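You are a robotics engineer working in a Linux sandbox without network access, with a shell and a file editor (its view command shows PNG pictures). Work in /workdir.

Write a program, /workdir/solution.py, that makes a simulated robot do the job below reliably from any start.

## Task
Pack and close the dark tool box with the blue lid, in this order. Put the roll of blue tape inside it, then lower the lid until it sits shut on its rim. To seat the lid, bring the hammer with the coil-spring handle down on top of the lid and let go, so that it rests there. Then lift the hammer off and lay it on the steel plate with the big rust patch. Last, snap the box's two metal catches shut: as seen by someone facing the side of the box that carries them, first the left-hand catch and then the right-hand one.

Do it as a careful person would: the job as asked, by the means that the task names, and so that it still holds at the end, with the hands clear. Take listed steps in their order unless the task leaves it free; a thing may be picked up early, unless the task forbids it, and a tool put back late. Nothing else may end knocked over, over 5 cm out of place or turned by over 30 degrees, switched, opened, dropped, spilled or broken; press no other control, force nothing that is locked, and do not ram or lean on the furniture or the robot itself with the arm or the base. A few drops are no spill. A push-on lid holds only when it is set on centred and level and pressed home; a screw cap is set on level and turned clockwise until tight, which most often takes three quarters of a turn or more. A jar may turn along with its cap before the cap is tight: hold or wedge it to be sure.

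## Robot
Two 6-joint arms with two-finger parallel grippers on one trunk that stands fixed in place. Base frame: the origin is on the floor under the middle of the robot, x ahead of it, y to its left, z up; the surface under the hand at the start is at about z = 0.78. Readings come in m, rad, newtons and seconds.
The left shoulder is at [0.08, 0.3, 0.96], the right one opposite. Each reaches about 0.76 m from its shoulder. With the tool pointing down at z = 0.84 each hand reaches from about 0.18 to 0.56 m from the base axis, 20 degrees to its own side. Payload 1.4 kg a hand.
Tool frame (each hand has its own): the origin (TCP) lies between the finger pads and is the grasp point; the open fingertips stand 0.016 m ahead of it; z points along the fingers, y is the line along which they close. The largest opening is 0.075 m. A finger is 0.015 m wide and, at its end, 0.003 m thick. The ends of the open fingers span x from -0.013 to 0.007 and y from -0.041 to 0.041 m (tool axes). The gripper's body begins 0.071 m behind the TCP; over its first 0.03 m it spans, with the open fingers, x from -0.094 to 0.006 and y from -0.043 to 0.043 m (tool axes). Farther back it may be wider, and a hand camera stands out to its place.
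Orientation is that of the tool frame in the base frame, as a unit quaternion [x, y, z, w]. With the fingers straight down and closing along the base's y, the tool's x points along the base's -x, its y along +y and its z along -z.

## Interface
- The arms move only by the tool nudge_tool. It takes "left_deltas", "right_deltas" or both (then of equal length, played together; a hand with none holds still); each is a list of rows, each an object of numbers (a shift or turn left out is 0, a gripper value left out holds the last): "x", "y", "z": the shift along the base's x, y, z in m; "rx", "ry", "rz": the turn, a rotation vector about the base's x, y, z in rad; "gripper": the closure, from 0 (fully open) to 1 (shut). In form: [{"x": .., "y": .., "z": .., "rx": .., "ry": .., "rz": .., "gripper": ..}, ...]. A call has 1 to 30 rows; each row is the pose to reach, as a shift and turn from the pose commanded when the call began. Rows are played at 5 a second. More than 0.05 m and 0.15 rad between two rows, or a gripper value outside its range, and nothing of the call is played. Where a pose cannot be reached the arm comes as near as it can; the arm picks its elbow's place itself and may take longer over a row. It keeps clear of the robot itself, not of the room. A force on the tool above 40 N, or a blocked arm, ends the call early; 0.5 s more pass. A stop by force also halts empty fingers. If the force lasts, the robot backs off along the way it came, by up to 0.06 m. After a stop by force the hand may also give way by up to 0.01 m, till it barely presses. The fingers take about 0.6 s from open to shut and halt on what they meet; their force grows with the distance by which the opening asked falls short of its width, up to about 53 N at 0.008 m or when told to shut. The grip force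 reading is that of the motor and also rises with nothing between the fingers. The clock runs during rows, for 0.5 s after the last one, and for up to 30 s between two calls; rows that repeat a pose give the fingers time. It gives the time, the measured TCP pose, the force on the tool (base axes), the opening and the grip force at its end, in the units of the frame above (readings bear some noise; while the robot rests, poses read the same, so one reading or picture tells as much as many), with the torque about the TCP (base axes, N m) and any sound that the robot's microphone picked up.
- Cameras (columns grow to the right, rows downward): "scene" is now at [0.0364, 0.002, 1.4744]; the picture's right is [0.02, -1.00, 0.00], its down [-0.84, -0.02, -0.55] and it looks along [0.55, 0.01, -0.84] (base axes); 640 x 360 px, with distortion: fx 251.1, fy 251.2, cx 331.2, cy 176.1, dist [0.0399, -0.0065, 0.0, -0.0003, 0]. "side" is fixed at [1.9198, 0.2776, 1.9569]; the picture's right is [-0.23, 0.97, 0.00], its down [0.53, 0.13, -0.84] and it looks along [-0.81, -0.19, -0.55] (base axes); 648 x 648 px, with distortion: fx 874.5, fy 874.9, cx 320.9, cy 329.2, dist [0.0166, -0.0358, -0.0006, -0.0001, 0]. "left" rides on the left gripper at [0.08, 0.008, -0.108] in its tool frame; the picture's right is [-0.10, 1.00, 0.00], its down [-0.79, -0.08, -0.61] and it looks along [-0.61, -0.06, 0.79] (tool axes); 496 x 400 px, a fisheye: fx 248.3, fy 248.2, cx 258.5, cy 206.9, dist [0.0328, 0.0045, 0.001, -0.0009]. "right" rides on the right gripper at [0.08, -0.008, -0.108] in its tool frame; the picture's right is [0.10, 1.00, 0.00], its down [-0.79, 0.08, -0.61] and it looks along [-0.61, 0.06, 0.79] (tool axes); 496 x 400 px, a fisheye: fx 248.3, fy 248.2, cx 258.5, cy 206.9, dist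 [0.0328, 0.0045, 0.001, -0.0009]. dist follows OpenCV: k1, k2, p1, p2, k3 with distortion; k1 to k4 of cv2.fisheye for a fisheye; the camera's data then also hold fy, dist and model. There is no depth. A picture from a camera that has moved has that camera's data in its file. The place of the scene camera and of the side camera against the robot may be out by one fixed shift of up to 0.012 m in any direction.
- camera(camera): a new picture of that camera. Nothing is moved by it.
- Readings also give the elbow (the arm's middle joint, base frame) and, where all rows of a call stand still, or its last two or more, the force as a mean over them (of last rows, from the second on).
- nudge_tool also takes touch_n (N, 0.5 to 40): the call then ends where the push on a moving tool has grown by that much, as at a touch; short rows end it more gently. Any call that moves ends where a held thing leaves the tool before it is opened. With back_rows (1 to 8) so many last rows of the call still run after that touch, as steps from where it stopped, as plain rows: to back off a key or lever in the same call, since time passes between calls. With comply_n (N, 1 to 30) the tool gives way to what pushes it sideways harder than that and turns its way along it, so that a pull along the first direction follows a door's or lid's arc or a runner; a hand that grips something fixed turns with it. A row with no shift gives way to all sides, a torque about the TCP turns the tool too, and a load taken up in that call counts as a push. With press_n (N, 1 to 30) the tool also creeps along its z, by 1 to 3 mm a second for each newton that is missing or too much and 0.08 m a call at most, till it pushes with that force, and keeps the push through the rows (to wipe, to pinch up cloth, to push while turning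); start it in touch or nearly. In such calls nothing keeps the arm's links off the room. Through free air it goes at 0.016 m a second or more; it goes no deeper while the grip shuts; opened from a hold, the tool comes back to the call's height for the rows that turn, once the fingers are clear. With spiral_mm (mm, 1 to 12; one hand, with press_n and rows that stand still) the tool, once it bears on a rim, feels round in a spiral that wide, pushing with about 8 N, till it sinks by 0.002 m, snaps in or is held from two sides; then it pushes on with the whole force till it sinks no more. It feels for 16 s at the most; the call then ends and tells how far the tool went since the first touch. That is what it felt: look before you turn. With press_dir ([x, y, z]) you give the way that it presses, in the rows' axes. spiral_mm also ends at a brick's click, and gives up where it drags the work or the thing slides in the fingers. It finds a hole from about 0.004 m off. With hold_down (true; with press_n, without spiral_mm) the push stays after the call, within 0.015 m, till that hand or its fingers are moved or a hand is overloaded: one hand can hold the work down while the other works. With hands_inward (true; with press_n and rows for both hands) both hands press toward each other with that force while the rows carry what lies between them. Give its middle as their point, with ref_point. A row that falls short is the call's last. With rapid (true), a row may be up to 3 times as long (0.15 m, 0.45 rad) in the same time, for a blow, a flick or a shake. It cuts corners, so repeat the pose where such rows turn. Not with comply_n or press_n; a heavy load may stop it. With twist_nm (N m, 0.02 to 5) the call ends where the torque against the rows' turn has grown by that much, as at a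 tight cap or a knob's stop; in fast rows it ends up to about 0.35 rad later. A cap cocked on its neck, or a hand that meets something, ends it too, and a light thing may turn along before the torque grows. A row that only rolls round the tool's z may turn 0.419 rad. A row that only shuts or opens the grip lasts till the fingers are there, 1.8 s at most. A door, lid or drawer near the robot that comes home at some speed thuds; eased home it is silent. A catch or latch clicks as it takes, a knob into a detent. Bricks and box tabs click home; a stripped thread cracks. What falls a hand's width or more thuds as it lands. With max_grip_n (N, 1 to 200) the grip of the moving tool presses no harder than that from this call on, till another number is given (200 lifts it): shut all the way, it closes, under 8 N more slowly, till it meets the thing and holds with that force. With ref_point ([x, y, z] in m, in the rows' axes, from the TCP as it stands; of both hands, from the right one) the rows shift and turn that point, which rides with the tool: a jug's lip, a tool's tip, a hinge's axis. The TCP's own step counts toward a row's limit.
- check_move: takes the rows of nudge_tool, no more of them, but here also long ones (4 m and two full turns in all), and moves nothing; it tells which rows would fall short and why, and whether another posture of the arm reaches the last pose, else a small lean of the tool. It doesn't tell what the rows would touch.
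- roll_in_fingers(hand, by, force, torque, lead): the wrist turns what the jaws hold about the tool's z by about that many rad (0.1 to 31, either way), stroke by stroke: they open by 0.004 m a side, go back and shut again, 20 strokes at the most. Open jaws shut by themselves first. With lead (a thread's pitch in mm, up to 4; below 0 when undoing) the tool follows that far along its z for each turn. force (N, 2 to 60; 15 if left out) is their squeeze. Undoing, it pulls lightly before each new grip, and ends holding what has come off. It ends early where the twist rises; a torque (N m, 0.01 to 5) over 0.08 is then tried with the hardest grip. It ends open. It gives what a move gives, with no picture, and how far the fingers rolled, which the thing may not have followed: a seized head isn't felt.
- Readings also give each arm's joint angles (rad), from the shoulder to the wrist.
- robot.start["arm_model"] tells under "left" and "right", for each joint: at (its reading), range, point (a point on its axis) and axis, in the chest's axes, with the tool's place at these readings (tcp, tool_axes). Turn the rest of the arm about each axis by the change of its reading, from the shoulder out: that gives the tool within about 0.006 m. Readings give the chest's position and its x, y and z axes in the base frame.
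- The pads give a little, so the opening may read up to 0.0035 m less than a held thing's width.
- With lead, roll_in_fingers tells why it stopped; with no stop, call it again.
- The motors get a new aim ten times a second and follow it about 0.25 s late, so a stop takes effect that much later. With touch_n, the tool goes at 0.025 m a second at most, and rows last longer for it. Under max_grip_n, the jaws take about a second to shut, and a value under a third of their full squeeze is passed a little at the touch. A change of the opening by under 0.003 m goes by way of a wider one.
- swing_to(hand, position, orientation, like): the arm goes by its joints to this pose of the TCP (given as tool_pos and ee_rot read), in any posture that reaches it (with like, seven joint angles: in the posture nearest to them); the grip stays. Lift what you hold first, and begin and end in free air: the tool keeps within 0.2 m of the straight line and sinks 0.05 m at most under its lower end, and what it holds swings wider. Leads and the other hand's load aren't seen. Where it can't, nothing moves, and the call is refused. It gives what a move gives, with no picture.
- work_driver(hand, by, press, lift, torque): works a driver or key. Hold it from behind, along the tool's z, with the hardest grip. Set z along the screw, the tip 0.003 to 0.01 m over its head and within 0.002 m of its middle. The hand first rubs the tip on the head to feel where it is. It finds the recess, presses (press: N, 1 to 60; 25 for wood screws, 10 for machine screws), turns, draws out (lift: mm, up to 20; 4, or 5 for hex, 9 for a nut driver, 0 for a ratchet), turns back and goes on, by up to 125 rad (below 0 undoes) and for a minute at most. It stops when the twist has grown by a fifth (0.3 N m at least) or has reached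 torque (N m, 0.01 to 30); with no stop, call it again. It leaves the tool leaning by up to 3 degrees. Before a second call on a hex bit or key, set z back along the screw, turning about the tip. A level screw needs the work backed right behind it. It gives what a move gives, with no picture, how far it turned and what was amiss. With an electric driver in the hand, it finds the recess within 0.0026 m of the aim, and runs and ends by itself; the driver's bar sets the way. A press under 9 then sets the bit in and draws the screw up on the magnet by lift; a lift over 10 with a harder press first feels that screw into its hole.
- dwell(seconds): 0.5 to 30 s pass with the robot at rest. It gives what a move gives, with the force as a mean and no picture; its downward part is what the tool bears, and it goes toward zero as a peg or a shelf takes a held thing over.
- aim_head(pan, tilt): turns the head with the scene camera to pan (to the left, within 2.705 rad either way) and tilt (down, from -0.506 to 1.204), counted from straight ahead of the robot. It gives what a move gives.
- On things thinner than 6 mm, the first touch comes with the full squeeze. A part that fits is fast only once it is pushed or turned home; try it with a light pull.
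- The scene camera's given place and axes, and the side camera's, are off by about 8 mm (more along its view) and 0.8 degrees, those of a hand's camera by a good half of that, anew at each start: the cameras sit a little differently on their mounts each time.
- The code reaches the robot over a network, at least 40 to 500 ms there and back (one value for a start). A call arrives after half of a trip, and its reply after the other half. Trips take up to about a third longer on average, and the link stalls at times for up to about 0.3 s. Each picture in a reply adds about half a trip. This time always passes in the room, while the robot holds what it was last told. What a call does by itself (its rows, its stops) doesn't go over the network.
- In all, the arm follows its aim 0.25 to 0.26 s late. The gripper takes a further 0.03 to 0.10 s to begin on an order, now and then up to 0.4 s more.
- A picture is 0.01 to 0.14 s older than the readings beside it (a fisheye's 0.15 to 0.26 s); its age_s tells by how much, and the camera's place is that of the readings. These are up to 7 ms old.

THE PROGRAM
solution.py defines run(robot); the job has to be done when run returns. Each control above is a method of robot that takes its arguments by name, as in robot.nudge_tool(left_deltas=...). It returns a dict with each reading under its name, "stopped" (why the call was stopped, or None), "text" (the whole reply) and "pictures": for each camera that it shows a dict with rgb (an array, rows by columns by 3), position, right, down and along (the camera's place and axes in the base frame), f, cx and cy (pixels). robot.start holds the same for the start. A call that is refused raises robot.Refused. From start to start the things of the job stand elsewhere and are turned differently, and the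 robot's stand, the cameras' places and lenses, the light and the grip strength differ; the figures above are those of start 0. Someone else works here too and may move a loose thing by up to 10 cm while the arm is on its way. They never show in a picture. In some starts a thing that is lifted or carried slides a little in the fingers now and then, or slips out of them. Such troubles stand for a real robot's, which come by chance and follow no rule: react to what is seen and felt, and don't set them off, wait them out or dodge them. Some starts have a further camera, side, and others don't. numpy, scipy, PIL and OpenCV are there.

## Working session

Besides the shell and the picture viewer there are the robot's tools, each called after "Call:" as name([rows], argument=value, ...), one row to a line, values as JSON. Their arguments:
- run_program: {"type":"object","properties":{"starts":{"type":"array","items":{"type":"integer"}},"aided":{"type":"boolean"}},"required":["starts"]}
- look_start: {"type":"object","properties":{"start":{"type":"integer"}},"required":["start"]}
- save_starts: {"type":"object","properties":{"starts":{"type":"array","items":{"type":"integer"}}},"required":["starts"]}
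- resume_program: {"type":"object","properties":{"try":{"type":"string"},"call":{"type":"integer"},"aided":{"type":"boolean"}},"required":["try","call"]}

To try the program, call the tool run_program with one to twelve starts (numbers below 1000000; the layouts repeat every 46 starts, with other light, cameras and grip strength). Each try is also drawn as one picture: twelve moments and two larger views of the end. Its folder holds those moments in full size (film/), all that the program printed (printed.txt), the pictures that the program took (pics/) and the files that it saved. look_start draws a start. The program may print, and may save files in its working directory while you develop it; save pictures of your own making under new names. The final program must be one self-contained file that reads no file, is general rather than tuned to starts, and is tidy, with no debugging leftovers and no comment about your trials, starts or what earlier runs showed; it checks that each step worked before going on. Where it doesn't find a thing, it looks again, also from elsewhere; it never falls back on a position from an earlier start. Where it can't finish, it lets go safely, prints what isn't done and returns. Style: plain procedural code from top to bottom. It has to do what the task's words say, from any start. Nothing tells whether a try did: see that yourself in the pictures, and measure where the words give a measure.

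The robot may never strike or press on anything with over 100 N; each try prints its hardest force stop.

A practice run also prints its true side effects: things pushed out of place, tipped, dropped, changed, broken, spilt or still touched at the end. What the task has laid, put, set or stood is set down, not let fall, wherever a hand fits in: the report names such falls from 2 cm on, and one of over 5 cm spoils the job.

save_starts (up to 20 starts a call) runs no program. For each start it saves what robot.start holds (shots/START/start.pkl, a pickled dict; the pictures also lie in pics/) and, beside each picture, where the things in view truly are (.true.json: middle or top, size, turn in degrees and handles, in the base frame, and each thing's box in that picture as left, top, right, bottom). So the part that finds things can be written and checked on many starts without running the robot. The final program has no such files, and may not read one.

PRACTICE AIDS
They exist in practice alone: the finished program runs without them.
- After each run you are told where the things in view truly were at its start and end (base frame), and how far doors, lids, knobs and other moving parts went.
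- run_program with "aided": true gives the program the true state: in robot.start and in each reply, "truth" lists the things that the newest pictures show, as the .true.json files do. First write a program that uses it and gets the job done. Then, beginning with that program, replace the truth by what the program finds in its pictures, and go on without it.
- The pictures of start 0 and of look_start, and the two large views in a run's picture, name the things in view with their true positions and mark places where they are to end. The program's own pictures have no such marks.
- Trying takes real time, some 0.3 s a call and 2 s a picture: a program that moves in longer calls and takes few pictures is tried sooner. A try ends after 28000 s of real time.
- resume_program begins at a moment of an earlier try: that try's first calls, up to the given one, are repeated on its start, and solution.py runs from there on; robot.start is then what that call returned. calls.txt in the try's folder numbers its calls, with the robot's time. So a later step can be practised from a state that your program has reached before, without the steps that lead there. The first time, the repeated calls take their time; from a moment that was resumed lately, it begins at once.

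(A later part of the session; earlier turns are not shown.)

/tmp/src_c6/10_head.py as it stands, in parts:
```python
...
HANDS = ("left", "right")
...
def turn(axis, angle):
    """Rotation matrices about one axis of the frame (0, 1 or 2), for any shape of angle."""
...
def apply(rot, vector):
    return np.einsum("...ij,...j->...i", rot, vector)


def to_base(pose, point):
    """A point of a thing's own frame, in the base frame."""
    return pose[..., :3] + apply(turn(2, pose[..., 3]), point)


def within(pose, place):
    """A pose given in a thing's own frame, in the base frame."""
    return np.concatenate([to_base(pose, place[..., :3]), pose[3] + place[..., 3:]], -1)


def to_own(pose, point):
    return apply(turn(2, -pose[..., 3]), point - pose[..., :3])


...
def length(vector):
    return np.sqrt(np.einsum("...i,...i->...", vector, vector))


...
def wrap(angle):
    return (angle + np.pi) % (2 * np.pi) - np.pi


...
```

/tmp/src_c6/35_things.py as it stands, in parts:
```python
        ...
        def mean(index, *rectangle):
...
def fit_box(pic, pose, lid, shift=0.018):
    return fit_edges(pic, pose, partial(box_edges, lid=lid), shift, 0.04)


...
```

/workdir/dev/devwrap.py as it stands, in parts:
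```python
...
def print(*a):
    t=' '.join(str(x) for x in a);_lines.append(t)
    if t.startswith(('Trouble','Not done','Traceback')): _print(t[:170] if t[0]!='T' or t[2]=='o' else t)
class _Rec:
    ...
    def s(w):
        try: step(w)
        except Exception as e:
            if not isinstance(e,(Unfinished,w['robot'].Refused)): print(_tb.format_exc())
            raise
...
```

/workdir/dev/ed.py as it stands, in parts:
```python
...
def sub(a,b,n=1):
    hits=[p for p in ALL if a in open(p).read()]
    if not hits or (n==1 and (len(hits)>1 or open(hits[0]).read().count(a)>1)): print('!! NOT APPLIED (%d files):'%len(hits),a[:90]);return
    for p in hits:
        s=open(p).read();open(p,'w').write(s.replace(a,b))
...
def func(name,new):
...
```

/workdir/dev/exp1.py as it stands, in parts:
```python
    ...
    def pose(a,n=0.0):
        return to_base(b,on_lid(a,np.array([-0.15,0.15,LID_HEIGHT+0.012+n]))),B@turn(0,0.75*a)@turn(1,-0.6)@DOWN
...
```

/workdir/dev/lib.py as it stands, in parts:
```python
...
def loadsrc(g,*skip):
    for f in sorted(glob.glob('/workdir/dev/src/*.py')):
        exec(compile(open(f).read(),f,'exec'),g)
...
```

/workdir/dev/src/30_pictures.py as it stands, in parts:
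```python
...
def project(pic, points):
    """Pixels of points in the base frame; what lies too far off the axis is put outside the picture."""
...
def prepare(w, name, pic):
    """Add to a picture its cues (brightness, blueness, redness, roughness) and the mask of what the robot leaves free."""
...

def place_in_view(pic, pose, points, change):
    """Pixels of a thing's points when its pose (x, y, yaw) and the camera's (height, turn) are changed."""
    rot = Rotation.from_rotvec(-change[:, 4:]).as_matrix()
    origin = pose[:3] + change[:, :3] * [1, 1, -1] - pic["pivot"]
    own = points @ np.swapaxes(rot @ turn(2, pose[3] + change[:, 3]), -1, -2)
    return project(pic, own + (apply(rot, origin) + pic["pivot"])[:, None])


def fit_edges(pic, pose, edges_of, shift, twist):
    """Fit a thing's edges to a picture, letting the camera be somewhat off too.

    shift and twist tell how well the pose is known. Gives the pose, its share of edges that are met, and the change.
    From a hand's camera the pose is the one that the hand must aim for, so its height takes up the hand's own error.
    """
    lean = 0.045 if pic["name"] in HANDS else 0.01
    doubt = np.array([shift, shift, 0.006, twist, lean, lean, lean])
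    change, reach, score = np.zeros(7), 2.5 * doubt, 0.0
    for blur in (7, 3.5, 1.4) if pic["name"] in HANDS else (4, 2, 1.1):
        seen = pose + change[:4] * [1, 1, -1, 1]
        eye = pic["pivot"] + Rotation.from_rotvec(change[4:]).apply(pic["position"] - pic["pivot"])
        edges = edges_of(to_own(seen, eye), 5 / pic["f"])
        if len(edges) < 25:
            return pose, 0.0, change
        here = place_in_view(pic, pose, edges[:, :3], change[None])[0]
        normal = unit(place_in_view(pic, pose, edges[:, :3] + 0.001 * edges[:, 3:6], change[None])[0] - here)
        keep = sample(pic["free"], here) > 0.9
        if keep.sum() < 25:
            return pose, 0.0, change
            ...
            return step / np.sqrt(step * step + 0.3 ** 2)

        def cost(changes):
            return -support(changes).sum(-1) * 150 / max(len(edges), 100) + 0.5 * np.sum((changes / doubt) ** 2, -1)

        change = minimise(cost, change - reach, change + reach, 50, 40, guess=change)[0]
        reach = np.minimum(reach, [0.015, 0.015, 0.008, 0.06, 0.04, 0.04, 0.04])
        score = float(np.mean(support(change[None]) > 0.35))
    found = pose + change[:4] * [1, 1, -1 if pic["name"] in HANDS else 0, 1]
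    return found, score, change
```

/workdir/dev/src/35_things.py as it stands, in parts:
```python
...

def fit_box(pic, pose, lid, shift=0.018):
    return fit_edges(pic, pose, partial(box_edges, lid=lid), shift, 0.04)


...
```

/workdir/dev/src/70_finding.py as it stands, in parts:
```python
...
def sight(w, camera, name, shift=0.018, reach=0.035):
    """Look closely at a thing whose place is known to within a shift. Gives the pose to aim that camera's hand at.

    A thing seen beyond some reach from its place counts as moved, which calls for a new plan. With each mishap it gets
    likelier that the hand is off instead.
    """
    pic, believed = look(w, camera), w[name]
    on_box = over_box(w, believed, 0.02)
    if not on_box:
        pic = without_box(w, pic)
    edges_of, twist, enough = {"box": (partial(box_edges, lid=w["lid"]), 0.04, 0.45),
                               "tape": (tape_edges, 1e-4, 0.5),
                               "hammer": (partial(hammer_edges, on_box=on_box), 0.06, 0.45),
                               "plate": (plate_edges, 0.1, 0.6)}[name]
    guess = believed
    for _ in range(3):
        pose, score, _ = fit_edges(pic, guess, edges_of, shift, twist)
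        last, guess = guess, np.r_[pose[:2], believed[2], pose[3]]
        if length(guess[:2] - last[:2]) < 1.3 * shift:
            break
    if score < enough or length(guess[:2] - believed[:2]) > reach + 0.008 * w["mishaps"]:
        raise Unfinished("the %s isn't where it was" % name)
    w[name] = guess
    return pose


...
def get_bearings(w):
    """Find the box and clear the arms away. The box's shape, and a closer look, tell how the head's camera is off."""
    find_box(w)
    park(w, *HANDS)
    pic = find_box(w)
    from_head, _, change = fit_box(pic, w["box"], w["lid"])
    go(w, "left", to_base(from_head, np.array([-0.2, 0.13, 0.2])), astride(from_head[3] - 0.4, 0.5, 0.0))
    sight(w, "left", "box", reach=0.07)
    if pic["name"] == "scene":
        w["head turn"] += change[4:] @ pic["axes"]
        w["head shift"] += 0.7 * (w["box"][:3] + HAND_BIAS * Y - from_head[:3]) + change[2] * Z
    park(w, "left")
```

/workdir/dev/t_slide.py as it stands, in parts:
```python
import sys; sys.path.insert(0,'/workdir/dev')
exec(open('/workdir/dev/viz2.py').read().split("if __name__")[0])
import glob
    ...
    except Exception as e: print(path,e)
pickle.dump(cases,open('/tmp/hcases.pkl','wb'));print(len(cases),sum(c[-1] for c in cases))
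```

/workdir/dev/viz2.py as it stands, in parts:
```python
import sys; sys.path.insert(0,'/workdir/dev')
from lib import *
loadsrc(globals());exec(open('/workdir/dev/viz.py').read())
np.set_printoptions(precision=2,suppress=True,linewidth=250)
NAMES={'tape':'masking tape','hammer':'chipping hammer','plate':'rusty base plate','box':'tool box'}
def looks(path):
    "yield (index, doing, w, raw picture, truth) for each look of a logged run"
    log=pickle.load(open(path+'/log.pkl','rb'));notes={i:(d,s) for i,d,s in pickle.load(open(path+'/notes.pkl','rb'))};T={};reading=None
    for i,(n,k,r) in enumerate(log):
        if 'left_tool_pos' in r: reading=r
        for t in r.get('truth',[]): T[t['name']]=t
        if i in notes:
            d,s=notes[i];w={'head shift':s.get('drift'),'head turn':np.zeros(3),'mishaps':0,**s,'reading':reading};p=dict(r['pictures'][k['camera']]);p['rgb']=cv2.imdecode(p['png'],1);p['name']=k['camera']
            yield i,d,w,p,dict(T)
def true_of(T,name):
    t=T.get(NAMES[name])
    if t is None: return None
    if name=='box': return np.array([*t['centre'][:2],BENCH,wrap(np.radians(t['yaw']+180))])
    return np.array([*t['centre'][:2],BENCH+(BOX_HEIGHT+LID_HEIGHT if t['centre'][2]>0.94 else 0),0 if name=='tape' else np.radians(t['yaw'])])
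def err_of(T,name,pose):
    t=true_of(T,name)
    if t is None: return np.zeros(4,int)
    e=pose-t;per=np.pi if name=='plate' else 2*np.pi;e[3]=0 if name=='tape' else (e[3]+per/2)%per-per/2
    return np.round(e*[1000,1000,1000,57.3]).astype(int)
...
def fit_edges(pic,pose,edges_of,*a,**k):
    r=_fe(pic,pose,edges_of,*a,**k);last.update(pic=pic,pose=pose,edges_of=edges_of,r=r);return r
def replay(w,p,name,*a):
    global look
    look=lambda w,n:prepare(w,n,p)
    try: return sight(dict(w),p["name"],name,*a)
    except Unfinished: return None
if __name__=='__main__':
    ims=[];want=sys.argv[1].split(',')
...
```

```bash
cd /workdir; cat > dev/t_slide2.py <<'E'
import sys; sys.path.insert(0,'/workdir/dev')
from lib import *
import re
var=sys.argv[1]
src=''.join(open(f).read() for f in sorted(glob.glob('/workdir/dev/src/*.py')))
if 'Z' in var: src=src.replace("doubt = np.array([shift, shift, 0.006,","doubt = np.array([shift, shift, 0.01,")
if 'N' in var: src=src.replace("for _ in range(3):\n        pose, score, _ = fit_edges","for _ in range(1):\n        pose, score, _ = fit_edges")
if 'C' in var: src=src.replace("        if length(guess[:2] - last[:2]) < 1.3 * shift:","        if name=='hammer': guess[:3]=to_base(believed,to_own(believed,guess[:3])*[0,1,0])\n        if length(guess[:2] - last[:2]) < 1.3 * shift:")
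exec(src)
exec(open('/workdir/dev/viz2.py').read().split("def looks")[0].split("np.set_print")[1].join(['np.set_print','']))
t=open('/workdir/dev/viz2.py').read();exec(t[t.index('def true_of'):t.index('def replay')])
cases=pickle.load(open('/tmp/hcases.pkl','rb'));out=[]
for name,i,w,p,T,second in cases:
    if second: continue
    t=true_of(T,'hammer')
    if t is None or length(t[:2]-w['hammer'][:2])>0.04: continue
    w=dict(w);h=w['hammer'].copy();h[2]=t[2];w['hammer']=h;w['mishaps']=20
    look=lambda w,n:prepare(w,n,p)
    try: pose=sight(w,p['name'],'hammer')
    except Unfinished: pose=last['r'][0]
    out.append((name,i,p['name'],*(to_own(t,pose[:3])*1000),np.degrees(wrap(pose[3]-t[3])),last['r'][1],length(pose[:2]-h[:2])*1000,*(pose[:2]-t[:2])*1000))
pickle.dump(out,open('/tmp/slide_%s.pkl'%var,'wb'))
a=np.array([o[3:] for o in out])
print(var,len(a),'along pct',np.percentile(a[:,0],[0,2,10,50,90,98,100]).round(),'across',np.percentile(a[:,1],[0,2,10,50,90,98,100]).round(),'z',np.percentile(a[:,2],[0,10,50,90,100]).round(),'score',np.percentile(a[:,4],[0,2,10,50]).round(2),'moved>35',(a[:,5]>35).sum())
for h in HANDS:
    m=np.array([o[2]==h for o in out]);print('  ',h,m.sum(),'xy mean',a[m,6:8].mean(0).round(),'sd',a[m,6:8].std(0).round(),'z',a[m,2].mean().round(),a[m,2].std().round())
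E
(python dev/t_slide2.py A & python dev/t_slide2.py Z; wait); (python dev/t_slide2.py C & python dev/t_slide2.py ZC; wait)
```

```text
Z 151 along pct [-59. -50. -19.  -4.   8.  16.  22.] across [-28. -26. -16.  -5.   4.   8.  11.] z [-17.  -9.   2.  13.  26.] score [0.48 0.67 0.73 0.89] moved>35 21
   left 65 xy mean [ 2. -1.] sd [10.  8.] z 3.0 7.0
   right 86 xy mean [4. 8.] sd [11. 15.] z 2.0 10.0
A 151 along pct [-59. -51. -22.  -6.   7.  13.  22.] across [-29. -28. -15.  -4.   5.   7.   9.] z [-12.  -6.   1.  11.  16.] score [0.45 0.55 0.69 0.88] moved>35 21
   left 65 xy mean [ 4. -1.] sd [11.  8.] z 2.0 5.0
   right 86 xy mean [5. 9.] sd [10. 16.] z 2.0 7.0
C 151 along pct [-55. -37. -17.  -5.   8.  13.  22.] across [-29. -28. -15.  -4.   4.   8.  11.] z [-13.  -5.   1.  10.  16.] score [0.48 0.57 0.72 0.9 ] moved>35 16
   left 65 xy mean [ 3. -1.] sd [10.  8.] z 1.0 5.0
   right 86 xy mean [4. 8.] sd [ 9. 14.] z 2.0 7.0
ZC 151 along pct [-56. -41. -16.  -4.   9.  14.  22.] across [-28. -27. -15.  -4.   4.   9.  15.] z [-15.  -8.   2.  15.  25.] score [0.56 0.64 0.73 0.89] moved>35 14
   left 65 xy mean [ 1. -1.] sd [10.  9.] z 3.0 7.0
   right 86 xy mean [3. 7.] sd [ 9. 14.] z 3.0 10.0
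```

```bash
cd /workdir; cp -r dev/src /tmp/src_c8; cat > /tmp/e.py <<'E'
exec(open('/workdir/dev/ed.py').read())
func('place_in_view','''
def place_in_view(pic, pose, points, change):
    """Pixels of a thing's points when its pose (along its own axes) and the camera's turn are changed."""
    rot, seen = Rotation.from_rotvec(-change[:, 4:]).as_matrix(), within(pose, change[:, :4])
    own = points @ np.swapaxes(rot @ turn(2, seen[:, 3]), -1, -2)
    return project(pic, own + (apply(rot, seen[:, :3] - pic["pivot"]) + pic["pivot"])[:, None])
''')
sub('def fit_edges(pic, pose, edges_of, shift, twist):','def fit_edges(pic, pose, edges_of, doubt):')
sub('''    shift and twist tell how well the pose is known. Gives the pose, its share of edges that are met, and the change.
''','''    doubt tells how well each part of the pose is known. Gives the pose, its share of edges that are met, and the change.
''')
sub('''    lean = 0.045 if pic["name"] in HANDS else 0.01
    doubt = np.array([shift, shift, 0.006, twist, lean, lean, lean])
''','''    doubt = np.r_[doubt, np.full(3, 0.045 if pic["name"] in HANDS else 0.01)]
''')
sub('''        seen = pose + change[:4] * [1, 1, -1, 1]
''','''        seen = within(pose, change[:4])
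''')
sub('''    found = pose + change[:4] * [1, 1, -1 if pic["name"] in HANDS else 0, 1]
    return found, score, change
''','''    return within(pose, change[:4] * [1, 1, pic["name"] in HANDS, 1]), score, change
''')
sub('''def fit_box(pic, pose, lid, shift=0.018):
    return fit_edges(pic, pose, partial(box_edges, lid=lid), shift, 0.04)''','''def fit_box(pic, pose, lid):
    return fit_edges(pic, pose, partial(box_edges, lid=lid), [0.018, 0.018, 0.006, 0.04])''')
sub('- from_head[:3]) + change[2] * Z','- from_head[:3]) - change[2] * Z')
sub('''        pose, score, _ = fit_edges(pic, guess, edges_of, shift, twist)''','''        pose, score, _ = fit_edges(pic, guess, edges_of, [lengthwise, shift, 0.006, twist])''')
sub('''    guess = believed
''','''    lengthwise = shift * (0.4 if name == "hammer" else 1)     # a picture tells little of the place along a shaft
    guess = believed
''')
E
python /tmp/e.py; sed -i "s/^if 'Z' in var.*/if 'Z' in var: src=src.replace('[lengthwise, shift, 0.006,','[lengthwise, shift, 0.009,')\nif 'H' in var: src=src.replace('shift * (0.4 if','shift * (0.25 if')/" dev/t_slide2.py
(python dev/t_slide2.py B & python dev/t_slide2.py BZ; wait); (python dev/t_slide2.py BH & python dev/t_slide2.py BZH; wait)
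```

```text
BZ 151 along pct [-37. -25. -12.  -2.  10.  15.  26.] across [-27. -26. -16.  -4.   4.   8.  10.] z [-24.  -4.   4.  14.  22.] score [0.62 0.72 0.78 0.91] moved>35 10
   left 65 xy mean [ 1. -1.] sd [9. 8.] z 3.0 7.0
   right 86 xy mean [1. 7.] sd [ 8. 11.] z 5.0 8.0
B 151 along pct [-37. -28. -12.  -3.   9.  16.  22.] across [-29. -27. -15.  -4.   4.   7.  11.] z [-10.  -3.   3.  11.  18.] score [0.61 0.72 0.78 0.91] moved>35 11
   left 65 xy mean [ 1. -1.] sd [9. 8.] z 2.0 5.0
   right 86 xy mean [1. 7.] sd [ 8. 11.] z 4.0 6.0
BH 151 along pct [-37. -20. -11.  -1.  11.  20.  26.] across [-27. -26. -15.  -4.   4.   8.  10.] z [-9. -3.  4. 12. 20.] score [0.61 0.73 0.79 0.9 ] moved>35 8
   left 65 xy mean [ 1. -2.] sd [9. 8.] z 2.0 5.0
   right 86 xy mean [-2.  6.] sd [ 8. 11.] z 6.0 6.0
BZH 151 along pct [-35. -20. -11.  -1.  11.  21.  26.] across [-28. -27. -15.  -4.   4.   7.  13.] z [-14.  -4.   5.  15.  23.] score [0.62 0.72 0.79 0.91] moved>35 7
   left 65 xy mean [ 1. -2.] sd [9. 8.] z 3.0 7.0
   right 86 xy mean [-2.  6.] sd [ 8. 11.] z 7.0 8.0
```

```bash
cd /workdir; cat > /tmp/e.py <<'E'
exec(open('/workdir/dev/ed.py').read())
sub('shift * (0.4 if name == "hammer" else 1)','shift / (3 if name == "hammer" else 1)')
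E
python /tmp/e.py; cat > dev/t_rep.py <<'E'
import sys; sys.path.insert(0,'/workdir/dev')
exec(open('/workdir/dev/viz2.py').read().split("if __name__")[0])
name=sys.argv[1];N=int(sys.argv[2])
for path in sys.argv[3:]:
    prev=None
    for i,d,w,p,T in looks(path):
        if d and d[0]=='sight' and d[1]==name:
            second=prev is not None and i-prev in(2,3,4);prev=i;w['mishaps']=20;E=[]
            for k in range(N):
                replay(w,p,name,*([0.008] if second else []));r=last['r'];E.append([*err_of(T,name,r[0])[:3],r[1]*100])
            E=np.array(E);m=np.median(E,0)
            print(path.split('/')[-1],i,'2nd' if second else '1st',m,'max dev',np.abs(E-m).max(0).round(),'***' if np.abs(E-m)[:,:3].max()>8 else '')
E
(python dev/t_rep.py tape 8 runs/016_* > /tmp/a.txt & python dev/t_rep.py tape 8 runs/015_* > /tmp/b.txt; wait); cat /tmp/a.txt /tmp/b.txt | wc -l; grep -h '\*\*\*' /tmp/a.txt /tmp/b.txt; grep start41 /tmp/a.txt
```

```text
64
016_start41 12 1st [ -3.  12.  13. 100.] max dev [0. 0. 0. 0.] 
016_start41 14 2nd [  2.  19.  12. 100.] max dev [1. 0. 0. 0.] 
016_start41 22 1st [ -2.  13.  13. 100.] max dev [1. 0. 0. 0.] 
016_start41 24 2nd [ -3.  17.  14. 100.] max dev [0. 0. 0. 0.] 
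016_start41 45 1st [ 5.    8.   19.   98.72] max dev [0. 2. 0. 1.] 
```

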